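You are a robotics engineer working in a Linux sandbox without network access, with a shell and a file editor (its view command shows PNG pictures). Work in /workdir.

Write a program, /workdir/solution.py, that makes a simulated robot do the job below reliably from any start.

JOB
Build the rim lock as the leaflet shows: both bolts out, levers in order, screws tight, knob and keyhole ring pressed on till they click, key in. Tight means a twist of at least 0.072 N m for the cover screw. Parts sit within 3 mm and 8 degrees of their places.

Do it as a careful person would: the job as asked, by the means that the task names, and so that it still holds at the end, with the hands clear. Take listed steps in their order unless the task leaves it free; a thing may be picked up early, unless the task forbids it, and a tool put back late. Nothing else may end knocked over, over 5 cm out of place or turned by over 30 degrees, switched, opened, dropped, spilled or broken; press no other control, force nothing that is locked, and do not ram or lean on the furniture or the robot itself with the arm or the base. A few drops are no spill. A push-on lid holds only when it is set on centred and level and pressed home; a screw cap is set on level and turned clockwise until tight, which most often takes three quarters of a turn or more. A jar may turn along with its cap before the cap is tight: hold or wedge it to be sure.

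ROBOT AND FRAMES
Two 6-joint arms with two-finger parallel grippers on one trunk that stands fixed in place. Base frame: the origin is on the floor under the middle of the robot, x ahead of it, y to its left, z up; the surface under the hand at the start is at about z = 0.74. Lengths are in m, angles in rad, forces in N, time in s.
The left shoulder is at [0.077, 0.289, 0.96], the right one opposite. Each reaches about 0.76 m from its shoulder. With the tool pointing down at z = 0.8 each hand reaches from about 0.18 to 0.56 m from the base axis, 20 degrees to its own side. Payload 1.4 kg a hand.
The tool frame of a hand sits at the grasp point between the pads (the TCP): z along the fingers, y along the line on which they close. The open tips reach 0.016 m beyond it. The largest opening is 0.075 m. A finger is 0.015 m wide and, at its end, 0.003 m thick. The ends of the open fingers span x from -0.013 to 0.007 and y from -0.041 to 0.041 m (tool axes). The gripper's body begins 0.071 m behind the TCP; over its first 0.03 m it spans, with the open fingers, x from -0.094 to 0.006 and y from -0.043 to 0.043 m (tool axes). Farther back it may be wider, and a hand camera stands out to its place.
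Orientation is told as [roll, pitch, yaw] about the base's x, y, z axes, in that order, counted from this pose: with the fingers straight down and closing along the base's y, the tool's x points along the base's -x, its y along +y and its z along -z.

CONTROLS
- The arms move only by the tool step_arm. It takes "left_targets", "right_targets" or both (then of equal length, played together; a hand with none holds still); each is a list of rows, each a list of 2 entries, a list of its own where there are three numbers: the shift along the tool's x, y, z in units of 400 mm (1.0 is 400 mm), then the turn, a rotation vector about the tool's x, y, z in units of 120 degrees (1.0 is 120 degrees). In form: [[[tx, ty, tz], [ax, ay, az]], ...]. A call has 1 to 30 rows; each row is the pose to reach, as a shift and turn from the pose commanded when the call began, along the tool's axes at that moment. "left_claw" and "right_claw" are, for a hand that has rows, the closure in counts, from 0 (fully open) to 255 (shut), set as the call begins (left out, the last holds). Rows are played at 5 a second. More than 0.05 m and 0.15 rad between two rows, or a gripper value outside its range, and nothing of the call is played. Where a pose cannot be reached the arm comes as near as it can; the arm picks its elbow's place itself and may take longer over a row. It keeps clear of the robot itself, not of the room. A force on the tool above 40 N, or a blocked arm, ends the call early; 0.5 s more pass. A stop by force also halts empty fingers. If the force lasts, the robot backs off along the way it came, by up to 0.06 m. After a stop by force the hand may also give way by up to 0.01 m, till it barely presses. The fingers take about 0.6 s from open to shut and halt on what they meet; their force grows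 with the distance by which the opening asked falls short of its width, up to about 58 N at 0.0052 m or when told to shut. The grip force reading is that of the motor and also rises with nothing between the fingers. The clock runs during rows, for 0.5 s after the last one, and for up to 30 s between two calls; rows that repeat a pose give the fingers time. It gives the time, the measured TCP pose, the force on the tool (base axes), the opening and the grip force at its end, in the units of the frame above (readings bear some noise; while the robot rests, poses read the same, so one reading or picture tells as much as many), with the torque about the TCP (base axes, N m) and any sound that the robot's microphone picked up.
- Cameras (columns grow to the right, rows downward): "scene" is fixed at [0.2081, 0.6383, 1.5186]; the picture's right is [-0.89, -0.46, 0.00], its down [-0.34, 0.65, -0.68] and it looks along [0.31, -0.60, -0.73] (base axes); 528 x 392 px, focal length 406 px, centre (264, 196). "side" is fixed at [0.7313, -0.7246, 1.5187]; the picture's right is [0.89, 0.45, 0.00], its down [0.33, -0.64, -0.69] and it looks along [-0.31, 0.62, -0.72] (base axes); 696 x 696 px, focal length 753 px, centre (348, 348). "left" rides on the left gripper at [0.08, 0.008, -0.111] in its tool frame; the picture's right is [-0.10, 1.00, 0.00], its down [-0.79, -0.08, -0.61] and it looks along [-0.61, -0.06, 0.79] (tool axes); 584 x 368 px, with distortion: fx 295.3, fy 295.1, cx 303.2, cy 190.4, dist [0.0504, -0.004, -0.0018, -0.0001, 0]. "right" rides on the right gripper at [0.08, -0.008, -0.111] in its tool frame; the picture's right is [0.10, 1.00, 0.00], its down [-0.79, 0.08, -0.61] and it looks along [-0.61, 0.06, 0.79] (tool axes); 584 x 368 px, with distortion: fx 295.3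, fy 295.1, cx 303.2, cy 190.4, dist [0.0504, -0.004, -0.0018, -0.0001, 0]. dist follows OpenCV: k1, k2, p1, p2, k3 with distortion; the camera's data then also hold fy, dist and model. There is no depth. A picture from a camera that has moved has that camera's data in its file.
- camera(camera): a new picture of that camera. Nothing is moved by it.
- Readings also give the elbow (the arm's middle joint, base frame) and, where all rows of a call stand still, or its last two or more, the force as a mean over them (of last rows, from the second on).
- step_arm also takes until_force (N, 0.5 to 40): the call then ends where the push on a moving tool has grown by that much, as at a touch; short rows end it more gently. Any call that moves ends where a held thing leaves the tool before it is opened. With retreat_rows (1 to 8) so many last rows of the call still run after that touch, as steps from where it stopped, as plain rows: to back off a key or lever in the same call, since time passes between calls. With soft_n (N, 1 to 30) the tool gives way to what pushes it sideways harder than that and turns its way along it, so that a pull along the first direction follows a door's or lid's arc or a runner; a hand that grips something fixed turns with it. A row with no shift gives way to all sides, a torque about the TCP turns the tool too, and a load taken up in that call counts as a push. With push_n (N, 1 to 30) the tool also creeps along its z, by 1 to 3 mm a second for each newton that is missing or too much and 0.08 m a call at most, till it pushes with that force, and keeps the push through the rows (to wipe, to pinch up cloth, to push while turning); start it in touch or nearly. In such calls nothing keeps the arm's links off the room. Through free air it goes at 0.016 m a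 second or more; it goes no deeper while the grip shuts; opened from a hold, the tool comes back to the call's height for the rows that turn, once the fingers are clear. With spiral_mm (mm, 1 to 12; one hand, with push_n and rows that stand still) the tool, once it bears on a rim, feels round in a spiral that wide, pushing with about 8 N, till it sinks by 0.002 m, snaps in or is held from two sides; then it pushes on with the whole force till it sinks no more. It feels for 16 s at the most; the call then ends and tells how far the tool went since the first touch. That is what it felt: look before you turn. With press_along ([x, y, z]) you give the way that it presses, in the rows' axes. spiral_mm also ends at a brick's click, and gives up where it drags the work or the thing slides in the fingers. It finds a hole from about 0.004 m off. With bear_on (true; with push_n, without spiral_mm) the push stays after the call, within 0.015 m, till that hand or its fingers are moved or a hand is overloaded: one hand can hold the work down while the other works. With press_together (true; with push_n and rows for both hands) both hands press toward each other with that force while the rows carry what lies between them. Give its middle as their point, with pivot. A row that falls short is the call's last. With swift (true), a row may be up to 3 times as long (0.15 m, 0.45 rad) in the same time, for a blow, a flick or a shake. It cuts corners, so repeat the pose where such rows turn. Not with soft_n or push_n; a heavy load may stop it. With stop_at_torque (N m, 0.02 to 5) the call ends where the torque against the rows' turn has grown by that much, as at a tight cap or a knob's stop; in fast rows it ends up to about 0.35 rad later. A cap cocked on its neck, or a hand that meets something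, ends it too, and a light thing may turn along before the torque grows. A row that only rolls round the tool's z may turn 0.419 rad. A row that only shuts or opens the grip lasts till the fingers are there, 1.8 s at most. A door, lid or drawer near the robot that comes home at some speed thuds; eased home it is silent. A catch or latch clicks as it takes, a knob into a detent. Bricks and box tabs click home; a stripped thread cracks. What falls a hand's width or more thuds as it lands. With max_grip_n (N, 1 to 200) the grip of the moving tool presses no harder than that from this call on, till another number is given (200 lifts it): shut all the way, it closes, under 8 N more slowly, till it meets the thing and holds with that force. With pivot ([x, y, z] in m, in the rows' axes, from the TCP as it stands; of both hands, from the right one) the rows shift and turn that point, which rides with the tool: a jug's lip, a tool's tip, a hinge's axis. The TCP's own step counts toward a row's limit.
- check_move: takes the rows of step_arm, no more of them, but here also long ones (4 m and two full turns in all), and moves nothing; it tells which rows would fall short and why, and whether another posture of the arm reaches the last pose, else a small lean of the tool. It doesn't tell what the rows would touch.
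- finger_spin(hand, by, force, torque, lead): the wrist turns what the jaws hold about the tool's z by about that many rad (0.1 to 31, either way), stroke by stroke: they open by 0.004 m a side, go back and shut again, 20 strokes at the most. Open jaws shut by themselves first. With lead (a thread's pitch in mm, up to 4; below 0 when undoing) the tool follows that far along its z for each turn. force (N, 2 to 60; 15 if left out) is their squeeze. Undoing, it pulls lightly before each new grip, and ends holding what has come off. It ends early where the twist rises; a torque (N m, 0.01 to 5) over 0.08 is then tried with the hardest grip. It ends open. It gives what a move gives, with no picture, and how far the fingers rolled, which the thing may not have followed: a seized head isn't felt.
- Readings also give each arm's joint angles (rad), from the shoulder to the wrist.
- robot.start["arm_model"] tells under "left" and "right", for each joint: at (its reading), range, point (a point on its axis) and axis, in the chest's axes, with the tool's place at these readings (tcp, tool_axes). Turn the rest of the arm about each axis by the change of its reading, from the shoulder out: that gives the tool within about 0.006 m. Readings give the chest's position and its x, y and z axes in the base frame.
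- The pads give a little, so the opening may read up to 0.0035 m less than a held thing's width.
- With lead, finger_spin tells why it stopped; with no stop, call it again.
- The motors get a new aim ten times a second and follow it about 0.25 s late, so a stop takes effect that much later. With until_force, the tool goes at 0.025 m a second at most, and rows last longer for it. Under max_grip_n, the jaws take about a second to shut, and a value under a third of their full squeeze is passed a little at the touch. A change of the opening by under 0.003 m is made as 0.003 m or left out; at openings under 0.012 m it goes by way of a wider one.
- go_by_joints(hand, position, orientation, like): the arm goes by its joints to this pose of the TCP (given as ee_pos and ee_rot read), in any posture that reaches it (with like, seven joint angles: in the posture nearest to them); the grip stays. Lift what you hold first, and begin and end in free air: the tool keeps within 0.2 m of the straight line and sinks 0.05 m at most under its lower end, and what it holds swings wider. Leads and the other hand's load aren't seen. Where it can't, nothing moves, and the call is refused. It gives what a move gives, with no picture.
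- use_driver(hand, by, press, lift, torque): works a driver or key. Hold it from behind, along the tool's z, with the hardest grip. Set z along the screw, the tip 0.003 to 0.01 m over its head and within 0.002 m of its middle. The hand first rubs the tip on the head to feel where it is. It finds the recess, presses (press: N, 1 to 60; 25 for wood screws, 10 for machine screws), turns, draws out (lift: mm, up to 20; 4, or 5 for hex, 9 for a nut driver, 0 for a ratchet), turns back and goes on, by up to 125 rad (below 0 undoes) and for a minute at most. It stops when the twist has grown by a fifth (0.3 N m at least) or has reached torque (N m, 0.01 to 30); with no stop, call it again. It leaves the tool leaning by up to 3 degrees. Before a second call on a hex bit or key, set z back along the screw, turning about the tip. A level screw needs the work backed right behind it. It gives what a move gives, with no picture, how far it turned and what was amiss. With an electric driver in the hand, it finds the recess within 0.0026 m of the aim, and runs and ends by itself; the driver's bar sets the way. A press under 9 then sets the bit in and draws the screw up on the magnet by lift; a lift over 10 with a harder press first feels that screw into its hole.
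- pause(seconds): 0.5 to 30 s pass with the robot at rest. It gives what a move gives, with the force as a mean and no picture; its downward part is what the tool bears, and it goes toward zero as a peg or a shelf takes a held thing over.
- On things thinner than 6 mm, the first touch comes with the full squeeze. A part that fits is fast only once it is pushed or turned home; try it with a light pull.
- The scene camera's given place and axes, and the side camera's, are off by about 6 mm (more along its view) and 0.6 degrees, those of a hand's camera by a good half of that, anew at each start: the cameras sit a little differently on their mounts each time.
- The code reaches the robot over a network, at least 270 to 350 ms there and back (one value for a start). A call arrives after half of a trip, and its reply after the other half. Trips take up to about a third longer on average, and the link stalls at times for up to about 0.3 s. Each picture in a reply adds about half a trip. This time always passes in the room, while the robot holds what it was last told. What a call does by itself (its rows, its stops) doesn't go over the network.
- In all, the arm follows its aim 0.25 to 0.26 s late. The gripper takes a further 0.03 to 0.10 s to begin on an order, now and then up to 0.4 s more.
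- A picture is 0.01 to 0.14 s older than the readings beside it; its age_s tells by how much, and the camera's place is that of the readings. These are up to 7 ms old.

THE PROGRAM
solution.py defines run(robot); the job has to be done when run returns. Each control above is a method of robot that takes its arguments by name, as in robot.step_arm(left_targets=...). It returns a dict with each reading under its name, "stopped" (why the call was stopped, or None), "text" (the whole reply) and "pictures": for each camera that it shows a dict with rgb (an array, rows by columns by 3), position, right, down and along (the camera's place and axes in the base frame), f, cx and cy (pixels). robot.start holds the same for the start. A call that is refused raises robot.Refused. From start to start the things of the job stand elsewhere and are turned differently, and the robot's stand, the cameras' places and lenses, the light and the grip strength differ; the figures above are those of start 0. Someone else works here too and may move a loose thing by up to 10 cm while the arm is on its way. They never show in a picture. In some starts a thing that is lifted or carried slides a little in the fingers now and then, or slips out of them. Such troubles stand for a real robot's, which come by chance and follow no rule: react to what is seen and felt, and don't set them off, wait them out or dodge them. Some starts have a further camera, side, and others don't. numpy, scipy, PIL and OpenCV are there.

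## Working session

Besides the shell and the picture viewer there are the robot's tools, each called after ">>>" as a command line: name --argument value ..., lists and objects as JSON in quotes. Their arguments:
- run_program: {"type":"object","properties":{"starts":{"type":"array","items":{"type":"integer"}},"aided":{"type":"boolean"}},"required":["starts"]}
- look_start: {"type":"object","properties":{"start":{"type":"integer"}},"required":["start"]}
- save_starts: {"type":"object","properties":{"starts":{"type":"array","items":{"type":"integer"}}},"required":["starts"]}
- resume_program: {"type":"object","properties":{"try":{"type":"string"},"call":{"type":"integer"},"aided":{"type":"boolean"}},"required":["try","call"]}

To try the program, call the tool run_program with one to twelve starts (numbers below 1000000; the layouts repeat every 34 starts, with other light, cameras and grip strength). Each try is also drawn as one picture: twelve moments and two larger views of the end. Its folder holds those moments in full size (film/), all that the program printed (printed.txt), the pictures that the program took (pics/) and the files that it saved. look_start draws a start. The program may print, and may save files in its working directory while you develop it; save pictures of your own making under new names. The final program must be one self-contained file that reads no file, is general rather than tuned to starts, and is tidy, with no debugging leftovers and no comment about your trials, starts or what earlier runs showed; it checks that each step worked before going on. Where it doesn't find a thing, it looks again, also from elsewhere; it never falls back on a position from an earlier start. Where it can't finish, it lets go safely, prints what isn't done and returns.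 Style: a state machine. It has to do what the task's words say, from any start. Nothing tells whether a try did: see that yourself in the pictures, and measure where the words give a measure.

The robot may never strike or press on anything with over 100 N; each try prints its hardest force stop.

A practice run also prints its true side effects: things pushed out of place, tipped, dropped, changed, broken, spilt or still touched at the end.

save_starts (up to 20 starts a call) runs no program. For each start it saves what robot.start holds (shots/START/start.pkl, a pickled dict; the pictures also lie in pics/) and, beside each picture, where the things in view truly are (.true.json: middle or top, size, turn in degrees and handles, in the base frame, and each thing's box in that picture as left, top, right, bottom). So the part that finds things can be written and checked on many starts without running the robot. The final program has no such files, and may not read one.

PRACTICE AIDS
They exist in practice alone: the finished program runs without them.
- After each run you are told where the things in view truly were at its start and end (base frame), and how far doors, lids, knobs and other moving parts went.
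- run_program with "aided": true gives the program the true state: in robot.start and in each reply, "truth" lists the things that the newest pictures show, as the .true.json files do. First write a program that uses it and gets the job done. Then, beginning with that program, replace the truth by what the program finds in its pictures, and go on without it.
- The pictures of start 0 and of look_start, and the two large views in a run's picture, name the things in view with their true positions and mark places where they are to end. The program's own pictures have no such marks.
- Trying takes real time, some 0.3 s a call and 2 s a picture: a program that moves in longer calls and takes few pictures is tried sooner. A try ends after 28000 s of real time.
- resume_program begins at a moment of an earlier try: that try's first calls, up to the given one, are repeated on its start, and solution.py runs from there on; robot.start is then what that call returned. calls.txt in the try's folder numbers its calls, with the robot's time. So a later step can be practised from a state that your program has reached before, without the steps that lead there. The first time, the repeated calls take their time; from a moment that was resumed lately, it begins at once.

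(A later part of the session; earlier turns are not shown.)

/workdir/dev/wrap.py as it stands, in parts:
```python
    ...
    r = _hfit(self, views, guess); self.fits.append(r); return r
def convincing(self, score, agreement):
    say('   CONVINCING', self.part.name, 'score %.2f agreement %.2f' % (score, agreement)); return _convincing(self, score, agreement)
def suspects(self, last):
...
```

```bash
cd /workdir; cat /tmp/s1.txt /tmp/s2.txt | tr '\n' ' '; for r in runs/03[5-9]* runs/04*; do grep -h -A1 "CONVINCING" $r/log.txt 2>/dev/null | grep -B1 " fits " | grep -v "^--" | paste - - | sed -E "s/ +/ /g; s/fits .*-> //" | awk -v r=${r#runs/} '{print r, $0}' | sed -E "s/\t [0-9]+ [0-9.]+//; s/CONVINCING//; s/array//" | cut -c1-150; done | grep -v "False False" | awk '{$3=""; print}' | sed 's/_start/:/; s/score //; s/agreement //; s/True//' | tr -d "'()[],"
```

```text
044_start119 044_start120 044_start125 044_start126 044_start130 035_start23 035_start28 035_start30 036_start102 036_start104 036_start105 036_start109 036:102 248  yellow lever 0.74 0.58  325.7 43.0 755.5  up 0. 0. 1.
036:102 1171  second screw 0.31 0.40 1171 2685.7  402.7 -99.7 765.1 tumbled up -0.02 -0.01 -1. 
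036:102 1507  spindle 0.41 0.34 1507 3526.3  657.9 127.6 749.5 tumbled up -0.88 0.42 -0.21
036:102 1530  spindle 0.41 0.15 1530 3585.5  653.9 126.3 751.8 tumbled up -0.98 0.18 0.11
036:102 1553  spindle 0.42 0.07 1553 3644.2  651.1 135.6 750.2 tumbled up -0.98 -0.18 0.09
036:102 1576  spindle 0.47 0.47 1576 3704.4  658.7 127.5 748.2 tumbled up -0.07 -0.98 -0.21
036:104 168  deadbolt 0.75 0.78  324.3 -109.8 749.3 tumbled up -0.05 0.  -1. 
036:104 494  latch 0.78 0.96  393.4 -348.0 748.0  up 0. 0. 1.
036:104 716  spring 0.26 0.25  320.8 -208.6 746.0  up 0.87 0.5  0. 
036:104 872  spring 0.29 0.33  465.2 -264.8 746.0  up 0.87 0.5  0. 
036:104 995  first screw 0.29 0.52  605.6 171.5 744.0  up  0.95 -0.25 0.18
036:104 1207  second screw 0.25 0.34 1207 2932.3  279.5 -76.8 744.0  up  0.7  -0.7  0.18
036:104 1236  second screw 0.24 0.60 1236 3001.7  282.2 -132.9 744.0  up -0.98 0.  0.18
036:104 1304  second screw 0.10 0.92 1304 3147.0  336.3 -418.2 744.0  up -0.7  0.7  0.18
036:104 1331  second screw 0.19 0.77 1331 3216.2  342.8 -403.4 744.0  up  0.98 -0.  0.18
036:105 457  blue lever 0.25 0.36  450.3 29.7 762.6 tumbled up -0.42 -0.01 0.91
036:105 491  blue lever 0.29 0.35  452.2 33.9 755.1 tumbled up 0.1  0.12 0.99
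036:105 921  follower 0.31 0.86  483.2 -437.5 750.0 tumbled up  0.  0.24 -0.97
036:105 957  follower 0.23 0.94  495.9 -426.9 749.0  up 0. 0. 1.
036:105 980  follower 0.21 0.91  495.9 -427.7 750.5 tumbled up 0.08 0.17 0.98
036:105 1014  follower 0.20 0.76 1014 2308.4  491.7 -382.2 748.2 tumbled up -0.42 -0.02 0.9 
036:105 1036  follower 0.23 0.92 1036 2360.7  496.4 -429.1 751.3 tumbled up 0.06 0.98 0.2 
036:109 195  red lever 0.61 0.44  485.4 43.6 752.9 tumbled up 0.04 0.04 1. 
036:109 844  spring 0.18 0.65  508.8 605.1 746.0  up -0.87 0.5  0. 
036:109 870  spring 0.13 0.39  447.3 604.5 746.0  up -0.5  0.87 0. 
036:109 1054  spring 0.22 0.56 1054 2659.6  403.1 -525.5 746.0  up  0.87 -0.5  0. 
036:109 1083  spring 0.23 0.55 1083 2740.6  412.3 -528.2 749.4 tumbled up  0.47 -0.83 0.3 
036:110 625  green lever 0.67 0.04  458.4 15.7 762.9 tumbled up 0.  0.06 1. 
036:110 829  blue lever 0.25 0.07  433.2 -166.6 776.2 tumbled up -0.99 -0.13 -0.01
036:110 991  blue lever 0.25 0.13  433.7 -165.5 776.2 tumbled up -1.  -0.08 0.02
036:113 314  red lever 0.74 0.97  283.5 -106.7 741.5  up 0. 0. 1.
036:113 1209  first screw 0.45 0.24 1209 2735.2  428.3 -216.8 783.6 tumbled up -0.56 0.16 -0.81
036:113 1245  first screw 0.44 0.31 1245 2836.9  426.2 -215.4 782.8 tumbled up -0.3  0.36 -0.89
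036:113 1282  first screw 0.44 0.32 1282 2940.3  425.7 -216.2 782.6 tumbled up  0.41 -0.2  -0.89
036:113 1320  first screw 0.42 0.24 1320 3038.6  425.8 -214.6 780.2 tumbled up  0.49 -0.14 -0.86
036:113 1359  first screw 0.46 0.17 1359 3135.1  427.5 -215.8 780.6 tumbled up -0.51 0.38 -0.77
040:114 236  deadbolt 0.72 0.94  341.5 -246.6 749.5  up 0. 0. 1.
044:119 260  red lever 0.62 0.60  467.0 40.8 755.5  up 0. 0. 1.
044:119 584  spring 0.60 0.33  443.3 -112.7 763.1 tumbled up -0.98 0.21 -0.03
044:119 653  first screw 0.30 0.64  595.8 94.0 746.6 tumbled up -0.73 0.54 0.42
044:119 680  first screw 0.34 0.65  597.6 92.8 746.0 tumbled up  0.9  -0.03 0.44
044:119 714  first screw 0.33 0.69  603.3 81.6 744.0  up  0.85 -0.49 0.18
044:119 748  first screw 0.27 0.69  608.0 51.1 744.0  up  0.7  -0.7  0.18
044:119 811  first screw 0.26 0.47  487.6 362.7 744.0  up  0.25 -0.95 0.18
044:119 1002  rose 0.72 0.97 1002 2781.8  472.8 338.4 743.8  up 0. 0. 1.
044:119 1120  knob 0.51 0.99 1120 3090.2  588.8 -126.1 764.1  up 0. 0. 1.
044:120 262  red lever 0.67 0.93  530.3 -24.2 755.5  up 0. 0. 1.
044:120 617  spring 0.36 0.32  547.3 -172.8 761.7 tumbled up -0.01 -1.  -0.02
044:120 684  first screw 0.15 0.81  474.0 -105.5 749.6 tumbled up  0.02 0.17 -0.99
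044:120 712  first screw 0.12 0.07  476.7 -60.6 750.5 tumbled up  0.09 0.67 -0.73
044:120 826  first screw 0.11 0.95  379.6 42.9 744.0  up 0.49 0.85 0.18
044:120 857  first screw 0.10 0.00  449.5 -50.8 754.5 tumbled up  0.47 -0.43 0.77
044:120 897  first screw 0.09 0.60  476.0 -106.9 749.8 tumbled up  0.23 -0.19 -0.95
044:120 930  first screw 0.15 0.68  468.9 -107.3 745.5 tumbled up 0.62 0.65 0.44
044:120 968  first screw 0.15 0.68  470.0 -107.6 746.7 tumbled up -0.24 0.92 0.33
044:120 1009  first screw 0.16 0.59 1009 2812.2  477.5 -107.9 745.1 tumbled up -0.46 0.88 -0.15
044:120 1048  first screw 0.15 0.73 1048 2929.0  465.3 -101.3 746.0 tumbled up 0.19 0.82 0.54
044:120 1083  first screw 0.13 0.62 1083 3026.7  452.1 -97.1 744.0  up -0.49 0.85 0.18
044:120 1122  first screw 0.28 0.49 1122 3144.3  452.4 -82.4 745.7 tumbled up -0.6  0.64 0.49
044:125 631  latch 0.67 0.49  545.6 -28.3 760.7 tumbled up -0.01 -0.02 1. 
044:125 910  second screw 0.27 0.39  378.6 237.3 744.0  up  0.85 -0.49 0.18
044:125 1029  second screw 0.38 0.01 1029 2763.6  464.7 10.0 774.7 tumbled up -0.08 0.11 0.99
044:125 1088  second screw 0.42 0.07 1088 2913.3  465.7 11.6 774.8 tumbled up  0.14 -0.06 0.99
044:125 1194  rose 0.60 0.97 1194 3210.9  760.6 312.7 743.8  up 0. 0. 1.
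044:125 1216  rose 0.63 0.97 1216 3268.1  724.2 327.6 743.8  up 0. 0. 1.
044:126 681  second screw 0.14 0.08  307.0 98.7 753.4 tumbled up -0.38 -0.64 -0.67
044:127 541  spring 0.18 0.09  394.5 13.1 777.8 tumbled up -0.62 0.56 0.55
044:128 202  deadbolt 0.75 0.97  598.8 -205.9 749.5  up 0. 0. 1.
044:130 189  deadbolt 0.70 0.95  382.4 252.5 749.5  up 0. 0. 1.
044:130 765  white lever 0.57 0.05  481.3 87.1 755.8 tumbled up  0.  -0.03 -1. 
044:130 799  white lever 0.60 0.18  471.5 84.1 755.5  up 0. 0. 1.
044:130 999  spring 0.69 0.32  551.6 -69.9 766.7 tumbled up -0.57 0.82 -0.01
044:130 1243  second screw 0.15 0.35 1243 3429.8  496.5 337.9 744.0  up -0.7  0.7  0.18
044:131 312  green lever 0.63 0.86  630.4 243.9 753.5 tumbled up -0.1  -0.19 0.98
044:131 1004  key 0.47 0.60 1004 2804.4  413.0 -259.5 747.1 tumbled up  0.01 -0.98 -0.21
044:132 376  green lever 0.66 0.79  325.9 -117.6 741.5  up 0. 0. 1.
044:132 732  first screw 0.28 0.34  526.6 352.7 744.0  up -0.85 0.49 0.18
044:132 761  first screw 0.26 0.34  525.7 353.1 744.0  up  0.85 -0.49 0.18
044:132 791  first screw 0.28 0.37  525.5 353.2 744.0  up  0.7  -0.7  0.18
044:132 822  first screw 0.29 0.39  524.3 354.4 745.6 tumbled up  0.89 -0.44 -0.11
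044:132 849  first screw 0.27 0.35  515.3 361.0 744.0  up  0.25 -0.95 0.18
044:132 969  second screw 0.28 0.32  336.6 342.7 744.0  up -0.7  0.7  0.18
044:132 1028  second screw 0.30 0.30 1028 2765.3  302.9 358.4 745.7 tumbled up -0.88 -0.11 0.46
044:132 1057  second screw 0.29 0.30 1057 2841.7  298.0 364.8 745.4 tumbled up -0.7  0.57 0.43
044:132 1084  second screw 0.28 0.32 1084 2903.2  298.7 365.3 744.0  up -0.7  0.7  0.18
044:132 1146  second screw 0.27 0.44 1146 3049.1  308.0 204.4 744.0  up -0.95 0.25 0.18
044:132 1178  second screw 0.30 0.35 1178 3130.0  311.8 201.0 744.0  up -0.7  0.7  0.18
044:132 1279  rose 0.64 0.93 1279 3395.3  728.0 237.3 743.8  up 0. 0. 1.
```

```bash
cd /workdir; cat /tmp/s1.txt /tmp/s2.txt | tail -20; ps aux | grep python | head; wc -l src/*.py; free -m
```

```text
044_start119
044_start120
044_start125
044_start126
044_start130
044_start131
044_start132
035_start18
035_start23
035_start28
035_start30
036_start102
036_start104
036_start105
036_start109
036_start110
036_start113
agent    19476  0.0  0.0   4320  2620 ?        S    20:05   0:00 grep python
    97 src/a_head.py
   271 src/b_shape.py
    87 src/c_shapes.py
   134 src/d_view.py
    80 src/d_wfit.py
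   157 src/e_find.py
    65 src/e_kin.py
   359 src/f_arm.py
   218 src/g_parts.py
    84 src/h_calib.py
   204 src/i_bench.py
   248 src/j_plan.py
   131 src/k_hold.py
   190 src/k_hunt.py
    69 src/k_screw.py
   260 src/l_job.py
  2654 total
               total        used        free      shared  buff/cache   available
Mem:            3984        1139        2403          13         674        2845
Swap:              0           0           0
```

```bash
cd /workdir; cat src/a_head.py src/b_shape.py src/c_shapes.py
```

```text
"""Builds the rim lock with two arms, guided by the hand cameras.

Lengths are in millimetres and poses are 4x4 matrices in the robot's base frame.
"""
import functools
import itertools
import re
from dataclasses import dataclass, field

import cv2
import numpy as np
from scipy import ndimage
from scipy.spatial import ConvexHull
from scipy.spatial.transform import Rotation

TABLE, TABLE_COLOUR = 740.0, np.array([0.775, 1.0, 1.015])
X, Y, Z = np.eye(3)
HAND_DOWN = np.diag([-1.0, 1.0, -1.0])


class Setback(Exception):
    """A step did not work out; the state machine may try it again."""


# ---------------------------------------------------------------- poses

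def unit(v):
    return v / (np.linalg.norm(v, axis=-1, keepdims=True) + 1e-12)


def rot(vector):
    return Rotation.from_rotvec(vector).as_matrix()


def turn(axis, degrees):
    return rot(np.asarray(axis) * np.radians(degrees))


def rotvec(matrix):
    return Rotation.from_matrix(matrix).as_rotvec()


def pose(p=(0, 0, 0), r=None):
    t = np.eye(4)
    t[:3, 3] = p
    if r is not None:
        t[:3, :3] = r
    return t


def flat(x, y, z, yaw=0.0):
    return pose((x, y, z), turn(Z, yaw))


def inv(t):
    return pose(-t[:3, :3].T @ t[:3, 3], t[:3, :3].T)


def apply(t, points):
    return np.asarray(points) @ t[:3, :3].T + t[:3, 3]


def apply_each(poses, points):
    return points @ np.swapaxes(poses[..., :3, :3], -1, -2) + poses[..., None, :3, 3]


def shifted(t, by):
    return pose(t[:3, 3] + by, t[:3, :3])


def nudged(t, twist, about):
    """Shifts t by twist[:3] and turns it by twist[3:] round the point `about`."""
    r = rot(twist[3:])
    return pose(about + twist[:3] + r @ (t[:3, 3] - about), r @ t[:3, :3])


def twist_between(a, b, point):
    """The shift of a point of a thing, and its turn, as it goes from pose a to pose b."""
    return np.r_[apply(b, point) - apply(a, point), rotvec(b[:3, :3] @ a[:3, :3].T)]


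def angle_between(a, b):
    return np.degrees(np.linalg.norm(rotvec(a[:3, :3] @ b[:3, :3].T)))


def heading(v):
    return np.degrees(np.arctan2(v[1], v[0]))


def steps(limit, step):
    return np.arange(-int(limit / step), int(limit / step) + 1) * step


def sigmas(shift, degrees):
    return np.r_[np.ones(3) * shift, np.radians(np.ones(3) * degrees)]


# ---------------------------------------------------------------- solid shapes

def arc(x, y, radius, start=0, end=360):
    count = max(3, int(abs(end - start) / 15) + 1)
    angles = np.radians(np.linspace(start, end, count))
    points = np.c_[x + radius * np.cos(angles), y + radius * np.sin(angles)]
    return [tuple(p) for p in (points[:-1] if abs(end - start) == 360 else points)]


def rect(x0, x1, y0, y1, radius=0.0):
    if not radius:
        return [(x0, y0), (x1, y0), (x1, y1), (x0, y1)]
    r = radius
    return (arc(x0 + r, y0 + r, r, 180, 270) + arc(x1 - r, y0 + r, r, 270, 360)
            + arc(x1 - r, y1 - r, r, 0, 90) + arc(x0 + r, y1 - r, r, 90, 180))


def encloses(loop, u, v):
    inside = np.zeros(np.broadcast(u, v).shape, bool)
    for (u0, v0), (u1, v1) in zip(loop, np.roll(loop, -1, 0)):
        if v0 != v1:
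            inside ^= ((v0 > v) != (v1 > v)) & (u < u0 + (v - v0) * (u1 - u0) / (v1 - v0))
    return inside


def sides(loop):
    """Yields each side of a loop with its outward normal and that of the side before."""
    ends = np.roll(loop, -1, 0)
    normals = unit((ends - loop)[:, ::-1] * (1, -1))
    return zip(loop, ends, normals, np.roll(normals, 1, 0))


def between(a, b, spacing=1.0):
    count = max(1, round(np.linalg.norm(b - a) / spacing))
    return a + (b - a) * ((np.arange(count) + 0.5) / count)[:, None]


def crease(a, b, normal, other):
    """Rows of point, tangent and the normals of the two faces that meet there."""
    a, b = np.asarray(a, float), np.asarray(b, float)
    return [np.r_[p, unit(b - a), normal, other] for p in between(a, b)]


class Prism:
    """An outline (anticlockwise) with holes, drawn out along z."""

    def __init__(self, outline, z0, z1, holes=()):
        self.loops = [np.array(outline, float)] + [np.array(h, float)[::-1] for h in holes]
        self.low = np.r_[self.loops[0].min(0), z0]
        self.high = np.r_[self.loops[0].max(0), z1]

    def contains(self, x, y, z):
        inside = np.logical_xor.reduce([encloses(loop, x, y) for loop in self.loops])
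        return inside & (z > self.low[2]) & (z < self.high[2])

    def corners(self):
        return np.array([(*p, z) for p in self.loops[0] for z in (self.low[2], self.high[2])])

    def creases(self):
        z0, z1 = self.low[2], self.high[2]
        rows = []
        for a, b, normal, before in itertools.chain(*map(sides, self.loops)):
            rows += crease([*a, z1], [*b, z1], [*normal, 0], Z)
            rows += crease([*a, z0], [*b, z0], [*normal, 0], -Z)
            if normal @ before < 0.8:
                rows += crease([*a, z0], [*a, z1], [*normal, 0], [*before, 0])
        return rows

    def horizon(self, eye):
        return np.zeros((0, 9))


class Lathe:
    """A profile of (radius, z), anticlockwise, swept round an upright axis."""

    def __init__(self, profile, x=0.0, y=0.0):
        self.profile = np.array(profile, float)
        self.centre = np.array([x, y, 0.0])
        radius = self.profile[:, 0].max()
        self.low = self.centre + (-radius, -radius, self.profile[:, 1].min())
        self.high = self.centre + (radius, radius, self.profile[:, 1].max())
        self.skin = np.array([[*p, *normal] for a, b, normal, _ in sides(self.profile)
                              for p in between(a, b) if abs(normal[0]) > 0.05 and p[0] > 0])

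    def contains(self, x, y, z):
        return encloses(self.profile, np.hypot(x - self.centre[0], y - self.centre[1]) + 1e-6, z)

    def corners(self):
        return np.array([(*p, z) for radius, z in self.profile for p in arc(*self.centre[:2], radius)])

    def creases(self):
        rows = []
        for (radius, z), _, normal, before in sides(self.profile):
            if radius > 0 and normal @ before < 0.85:
                for a in np.linspace(0, 2 * np.pi, int(6.3 * radius) + 1, endpoint=False):
                    out = np.array([np.cos(a), np.sin(a), 0])
                    rows.append(np.r_[self.centre + out * radius + Z * z, -out[1], out[0], 0,
                                      out * normal[0] + Z * normal[1], out * before[0] + Z * before[1]])
        return rows

    def horizon(self, eye):
        """Rows of point, tangent and normal where the surface turns away from the eye."""
        eye = eye - self.centre
        radius, z, n_out, n_up = self.skin.T
        cosine = (radius * n_out + (z - eye[2]) * n_up) / (n_out * (np.hypot(*eye[:2]) + 1e-6))
        keep = np.tile(np.abs(cosine) < 1, 2)
        swing = np.arccos(np.clip(cosine, -1, 1))
        a = (np.arctan2(eye[1], eye[0]) + np.r_[swing, -swing])[keep]
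        radius, z, n_out, n_up = np.tile(self.skin, (2, 1))[keep].T[..., None]
        out = np.c_[np.cos(a), np.sin(a), 0 * a]
        points, normals = out * radius + Z * z, out * n_out + Z * n_up
        return np.c_[points + self.centre, unit(np.cross(normals, points - eye)), normals]


class Wire:
    """A round wire along a line of closely spaced points."""

    def __init__(self, points, radius):
        self.points, self.radius = np.array(points), radius
        self.low, self.high = self.points.min(0) - radius, self.points.max(0) + radius

    def contains(self, x, y, z):
        return np.any([(x - a) ** 2 + (y - b) ** 2 + (z - c) ** 2 < self.radius ** 2
                       for a, b, c in self.points], axis=0)

    def corners(self):
        return self.points

    def creases(self):
        return []

    def horizon(self, eye):
        along = unit(np.gradient(self.points, axis=0))
        normals = unit(np.cross(along, eye - self.points))
        return np.vstack([np.c_[self.points + s * self.radius * normals, along, s * normals] for s in (1, -1)])


class Hull:
    """The convex hull of some points."""

    def __init__(self, points):
        self.hull = ConvexHull(points)
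        self.low, self.high = self.hull.min_bound, self.hull.max_bound

    def contains(self, x, y, z):
        return np.all([a * x + b * y + c * z + d < 0 for a, b, c, d in self.hull.equations], axis=0)

    def corners(self):
        return self.hull.points

    def creases(self):
        rows, hull = [], self.hull
        for i, neighbours in enumerate(hull.neighbors):
            for k, j in enumerate(neighbours):
                if i < j and hull.equations[i, :3] @ hull.equations[j, :3] < 0.85:
                    a, b = hull.points[np.delete(hull.simplices[i], k)]
                    rows += crease(a, b, hull.equations[i, :3], hull.equations[j, :3])
        return rows

    def horizon(self, eye):
        return np.zeros((0, 9))


def box(x0, x1, y0, y1, z0, z1):
    return Prism(rect(x0, x1, y0, y1), z0, z1)


def post(x, y, radius, z0, z1, bore=0.0, chamfer=0.0):
    top = [(radius, z1 - chamfer), (radius - chamfer, z1)] if chamfer else [(radius, z1)]
    return Lathe([(bore, z0), (radius, z0), *top, (bore, z1)], x, y)


class Shape:
    """A union of solids: its edges for the cameras, its voxels for hiding and clearance."""
    VOXEL = 0.5
    REACH = 12

    def __init__(self, *solids):
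        self.solids = solids
        self.low = np.min([s.low for s in solids], axis=0)
        self.high = np.max([s.high for s in solids], axis=0)
        self.centre = (self.low + self.high) / 2
        self.radius = np.linalg.norm(self.high - self.centre)
        self.origin = np.floor(self.low) - 1
        self.voxels = np.zeros((np.ceil(self.high + 1 - self.origin) / self.VOXEL).astype(int), bool)
        for solid in solids:
            first, last = (((v - self.origin) / self.VOXEL).astype(int) for v in (solid.low, solid.high))
            block = tuple(slice(a, b + 1) for a, b in zip(first, last))
            self.voxels[block] |= solid.contains(*[o + (i + 0.5) * self.VOXEL
                                                   for o, i in zip(self.origin, np.ogrid[block])])
        self.creases = self._outer_creases()
        self.corners = [solid.corners() for solid in solids]
        coarse = np.pad(self.voxels[::2, ::2, ::2], self.REACH)
        self.gaps = (ndimage.distance_transform_edt(~coarse) - 0.5).astype(np.float16)
        self.skin = np.argwhere(coarse & ~ndimage.binary_erosion(coarse)) - self.REACH + 0.25 + self.origin
        self.area = len(self.skin)
        self.skin = self.skin[np.random.default_rng(0).permutation(self.area)[:600]]

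    def some(self, count):
        """Points spread over the surface."""
        return self.skin[:count]

    def _outer_creases(self):
        """Keeps the ridges and furrows of the union and drops the seams between solids."""
        rows = np.array([row for solid in self.solids for row in solid.creases()]).reshape(-1, 12)
        points, a, b = rows[:, :3], rows[:, 6:9], rows[:, 9:]
        across, out = unit(a - b), unit(a + b)
        filled = [np.any([s.contains(*(points + 0.2 * d).T) for s in self.solids], axis=0)
                  for d in (out, across, -across)]
        ridge = ~filled[0] & ~filled[1] & ~filled[2]
        furrow_a, furrow_b = filled[0] & ~filled[1] & filled[2], filled[0] & filled[1] & ~filled[2]
        rows[furrow_a, 9:] *= -1
        rows[furrow_b, 6:9] *= -1
        return rows[ridge | furrow_a | furrow_b]

    def edges(self, eye):
        """Rows of point, tangent and outward direction of the edges that face the eye."""
        c = self.creases
        sight = unit(eye - c[:, :3])
        facing = np.maximum((c[:, 6:9] * sight).sum(1), (c[:, 9:] * sight).sum(1)) > 0.03
        c = c[facing]
        return np.vstack([np.c_[c[:, :6], unit(c[:, 6:9] + c[:, 9:])]] + [s.horizon(eye) for s in self.solids])

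    def hides(self, points, eye):
        """Tells which of the points the shape hides from the eye."""
        sight = unit(eye - points) + 1e-9
        spans = (np.array([self.low, self.high])[:, None] - points) / sight
        enter, leave = np.maximum(spans.min(0).max(1), 0.5), spans.max(0).min(1)
        hidden = enter < leave
        if hidden.any():
            steps = np.arange(0, (leave - enter)[hidden].max(), 0.8)
            depth = np.minimum(enter[hidden, None] + steps, leave[hidden, None])
            cells = (points[hidden, None] - self.origin + sight[hidden, None] * depth[..., None]) / self.VOXEL
            hidden[hidden] = self.voxels[tuple(cells.astype(np.int32).T)].any(0)
        return hidden

    def gap(self, points):
        """Distance of each point from the shape, cut off at REACH."""
        cells = np.rint(points - self.origin + self.REACH - 0.25).astype(int)
        near = ((cells >= 0) & (cells < self.gaps.shape)).all(-1)
        gaps = np.full(near.shape, float(self.REACH))
        gaps[near] = np.minimum(self.gaps[tuple(cells[near].T)], self.REACH)
        return gaps


class Sketch:
    """Lines that are always in plain sight."""

    def __init__(self, *lines):
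        self.rows = np.array([np.r_[p, unit(b - a), 0, 0, 0] for line in map(np.array, lines)
                              for a, b in zip(line, line[1:]) for p in between(a, b, 0.7)])

    def edges(self, eye):
        return self.rows

    def hides(self, points, eye):
        return np.zeros(len(points), bool)


def gaps(points, things):
    """The least distance of each point from some things, each given as a shape and its pose."""
    least = np.full(points.shape[:-1], float(Shape.REACH))
    low, high = (extreme(points.reshape(-1, 3), axis=0, initial=start) for extreme, start in ((np.min, 1e4), (np.max, -1e4)))
    for shape, where in things:
        middle, radius = apply(where, shape.centre), shape.radius + Shape.REACH
        if np.linalg.norm(middle - np.clip(middle, low, high)) < radius:
            near = ((points - middle) ** 2).sum(-1) < radius ** 2
            least[near] = np.minimum(least[near], shape.gap(apply(inv(where), points[near])))
    return least



# ---------------------------------------------------------------- the things on the bench
# The case's frame has its origin on the table, x toward the bolts and y toward the keyhole.

PIVOT, HUB, KEYHOLE, RING_SEAT = (-18, 12), (-44, -18), (8, 33), (8, 37)
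SCREW_HOLES, DOWELS = ((-60, 30), (58, 43)), ((-26, 46), (-66, -46))
LATCH_LINE, FLOOR, RIM, LID = -38, 12, 31, 34
WIDEST = 75.0
LEAFLET_FOOT, LEAFLET_SLOPE, LEAFLET_TOP = 560, 0.55, 270    # it leans back, and stands no nearer than that
# Sections through a finger, in the tool's frame: z, x from, x to, y from, y to.
FINGER = np.array([(16, -5.2, 5.7, 0, 2.7), (-11.4, -29.6, 6.1, 0, 7.3), (-50, -63.5, 6.8, 3, 22.8),
                   (-65, -63.5, 8, 3, 24)])


def case_shape():
    wall = (arc(73, 54, 2, 0, 90) + arc(-73, 54, 2, 90, 180) + arc(-73, -54, 2, 180, 270) + arc(73, -54, 2, 270, 360)
            + [(75, -48.9), (71, -48.9), (71, -52), (-71, -52), (-71, 52), (71, 52), (71, 24.9), (75, 24.9)])
    solids = [Prism(rect(-100, 100, -75, 75, 5), 0, 8), box(-89, -77, -20, 20, 8, 16),
              Prism(rect(-75, 75, -56, 56, 2), 8, FLOOR), Prism(wall, FLOOR, RIM), box(71, 75, -27.1, -0.9, FLOOR, RIM),
              post(*PIVOT, 2.7, FLOOR, 30.5, chamfer=0.6), post(-35.6, -48, 2, FLOOR, 26),
              post(*KEYHOLE, 6, FLOOR, 17, bore=3.9), post(*HUB, 12, FLOOR, 16, bore=10)]
    solids += [post(*xy, 5.9, FLOOR, RIM, bore=2.7) for xy in SCREW_HOLES]
    solids += [post(*xy, 2.4, FLOOR, 35.2, chamfer=0.6) for xy in DOWELS]
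    for s in (1, -1):
        solids += [box(x, x + 24, *sorted((s * 57.4, s * 70.2)), 8, 16) for x in (-64, 40)]
        solids += [box(26, 50, *sorted((LATCH_LINE + s * 6.8, LATCH_LINE + s * 10)), FLOOR, 19.5),
                   box(20, 26, *sorted((LATCH_LINE + s * 5.4, LATCH_LINE + s * 10)), FLOOR, 27)]
    return Shape(*solids)


def cover_shape():
    keyhole = arc(*KEYHOLE, 3.95, 127, 413) + [(10.4, 45.6), (5.6, 45.6)]
    holes = [arc(*xy, 3.1) for xy in SCREW_HOLES + DOWELS] + [keyhole, arc(*HUB, 6.25)]
    return Shape(Prism(rect(-75, 75, -56, 56, 2), 0, 3, holes), post(*HUB, 11.9, 3, 14.5, bore=6.25),
                 Prism(arc(*RING_SEAT, 11.9), 3, 7.2, [keyhole]))


def lever_shape():
    outline = (arc(0, 0, 9.5, 98, 262) + [(32.5, -14)] + arc(61, -11, 3, 270, 360) + arc(61, 11, 3, 0, 90)
               + [(33.5, 14), (30, 10.2), (26.5, 9.2), (23, 10.2), (20.3, 12.3)])
    return Shape(Prism(outline, 0, 3, [arc(0, 0, 3.35), rect(34.3, 41.8, -5.6, 5.6), rect(48.3, 56, -5.6, 5.6)]))


def key_shape():
    a = np.linspace(0, 2 * np.pi, 76)
    return Shape(post(0, 0, 3, 0, 63), box(-1.5, 1.5, 0, 11, 5.7, 17.7),
                 Wire(np.c_[14.2 * np.sin(a), 0 * a, 73.5 - 9.7 * np.cos(a)], 1.8))


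def knob_shape():
    a = np.radians(np.linspace(-90, 90, 25))
    return Shape(post(0, 0, 11.2, 0, 30), Lathe(np.c_[24.4 * np.cos(a), 32.3 + 16 * np.sin(a)]))


def finger_shape(side):
    """One finger with its pad at y = 0."""
    corners = [[(x, side * y, z) for x in (x0, x1) for y in (y0, y1)] for z, x0, x1, y0, y1 in FINGER]
    return Shape(*[Hull(a + b) for a, b in zip(corners, corners[1:])])


def open_jaws(sign):
    """The outline of the open fingers and of the rails behind them, as the hand's own camera sees it."""
    finger = np.array([(-52.82, 39.7, -38), (-17.71, 37.5, 2.04), (-5.02, 37.5, 16.05), (5.71, 37.5, 16.05),
                       (5.71, 40.17, 16.05), (6.08, 44.77, -11.34), (6.56, 55.82, -39)])
    return Sketch(finger, finger * (1, -1, 1), [(8.21, sign * y, -64.24) for y in (4, 28)],
                  [(0.86, sign * y, -70.49) for y in (-6, -20)])


CASE, COVER, LEVER, KEY, KNOB = case_shape(), cover_shape(), lever_shape(), key_shape(), knob_shape()
RACK = Shape(box(-18, 72, -145, 145, 0, 6), box(14.8, 19.2, -140, 140, 6, 14), box(55, 59.5, -140, 140, 6, 14))
STAND = Shape(box(-60, 20, -22, 22, 0, 18), box(20, 100.5, -22, 22, 0, 11))
DEADBOLT = Shape(Prism(rect(-9.5, 70.5, -10, 10), 0, 3, [arc(0, 0, 3.6, 90, 270) + arc(13.5, 0, 3.6, -90, 90)]),
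                 box(70.5, 106.6, -12, 12, 0, 16), box(49.8, 53.8, -2, 2, 3, 19))
LATCH = Shape(box(0, 5.2, -5, 5, 0, 15.5), box(5.2, 110.5, -5, 5, 0, 3.5),
              Prism([(110.5, -10), (132.4, -10), (144.5, 6), (144.5, 10), (110.5, 10)], 0, 16))
FOLLOWER = Shape(post(0, 0, 8.9, 0, 18, bore=7), Prism(arc(0, 0, 8), 0, 18, [rect(-4.5, 4.5, -4.5, 4.5)]),
                 box(8, 31, -3.5, 3.5, 7, 12))
SPRING = Shape(post(0, 0, 5.6, -13.5, 13.5, bore=3.9))
SCREW = Shape(post(0, 0, 2.45, 0, 14), post(0, 0, 4.4, 14, 17.8, chamfer=0.6))
SPINDLE = Shape(box(-4, 4, -4, 4, 0, 34), post(0, 0, 3.85, 34, 54, chamfer=1))
ROSE = Shape(Lathe([(12.45, 0), (23, 0), (23, 2.2), (20.9, 4.9), (17, 7.2), (12.45, 7.6)]))
RING = Shape(post(0, 0, 16, 0, 9, bore=12.7))
RING.creases[:, 6:] = np.tile(np.sign(RING.creases[:, 2:3] - 4.5) * Z, 2)    # its walls mirror the dark cover
DRIVER = Shape(Lathe([(0, 3), (9, 4), (14.5, 8), (16.5, 16), (16.3, 50), (13, 78), (12.7, 86), (13.5, 100), (11, 106),
                      (2.5, 107), (2.5, 203), (0, 207)]))
FINGERS = {side: finger_shape(side) for side in (1, -1)}
PALM = Shape(box(-94, 9, -46, 46, -100, -50))
```

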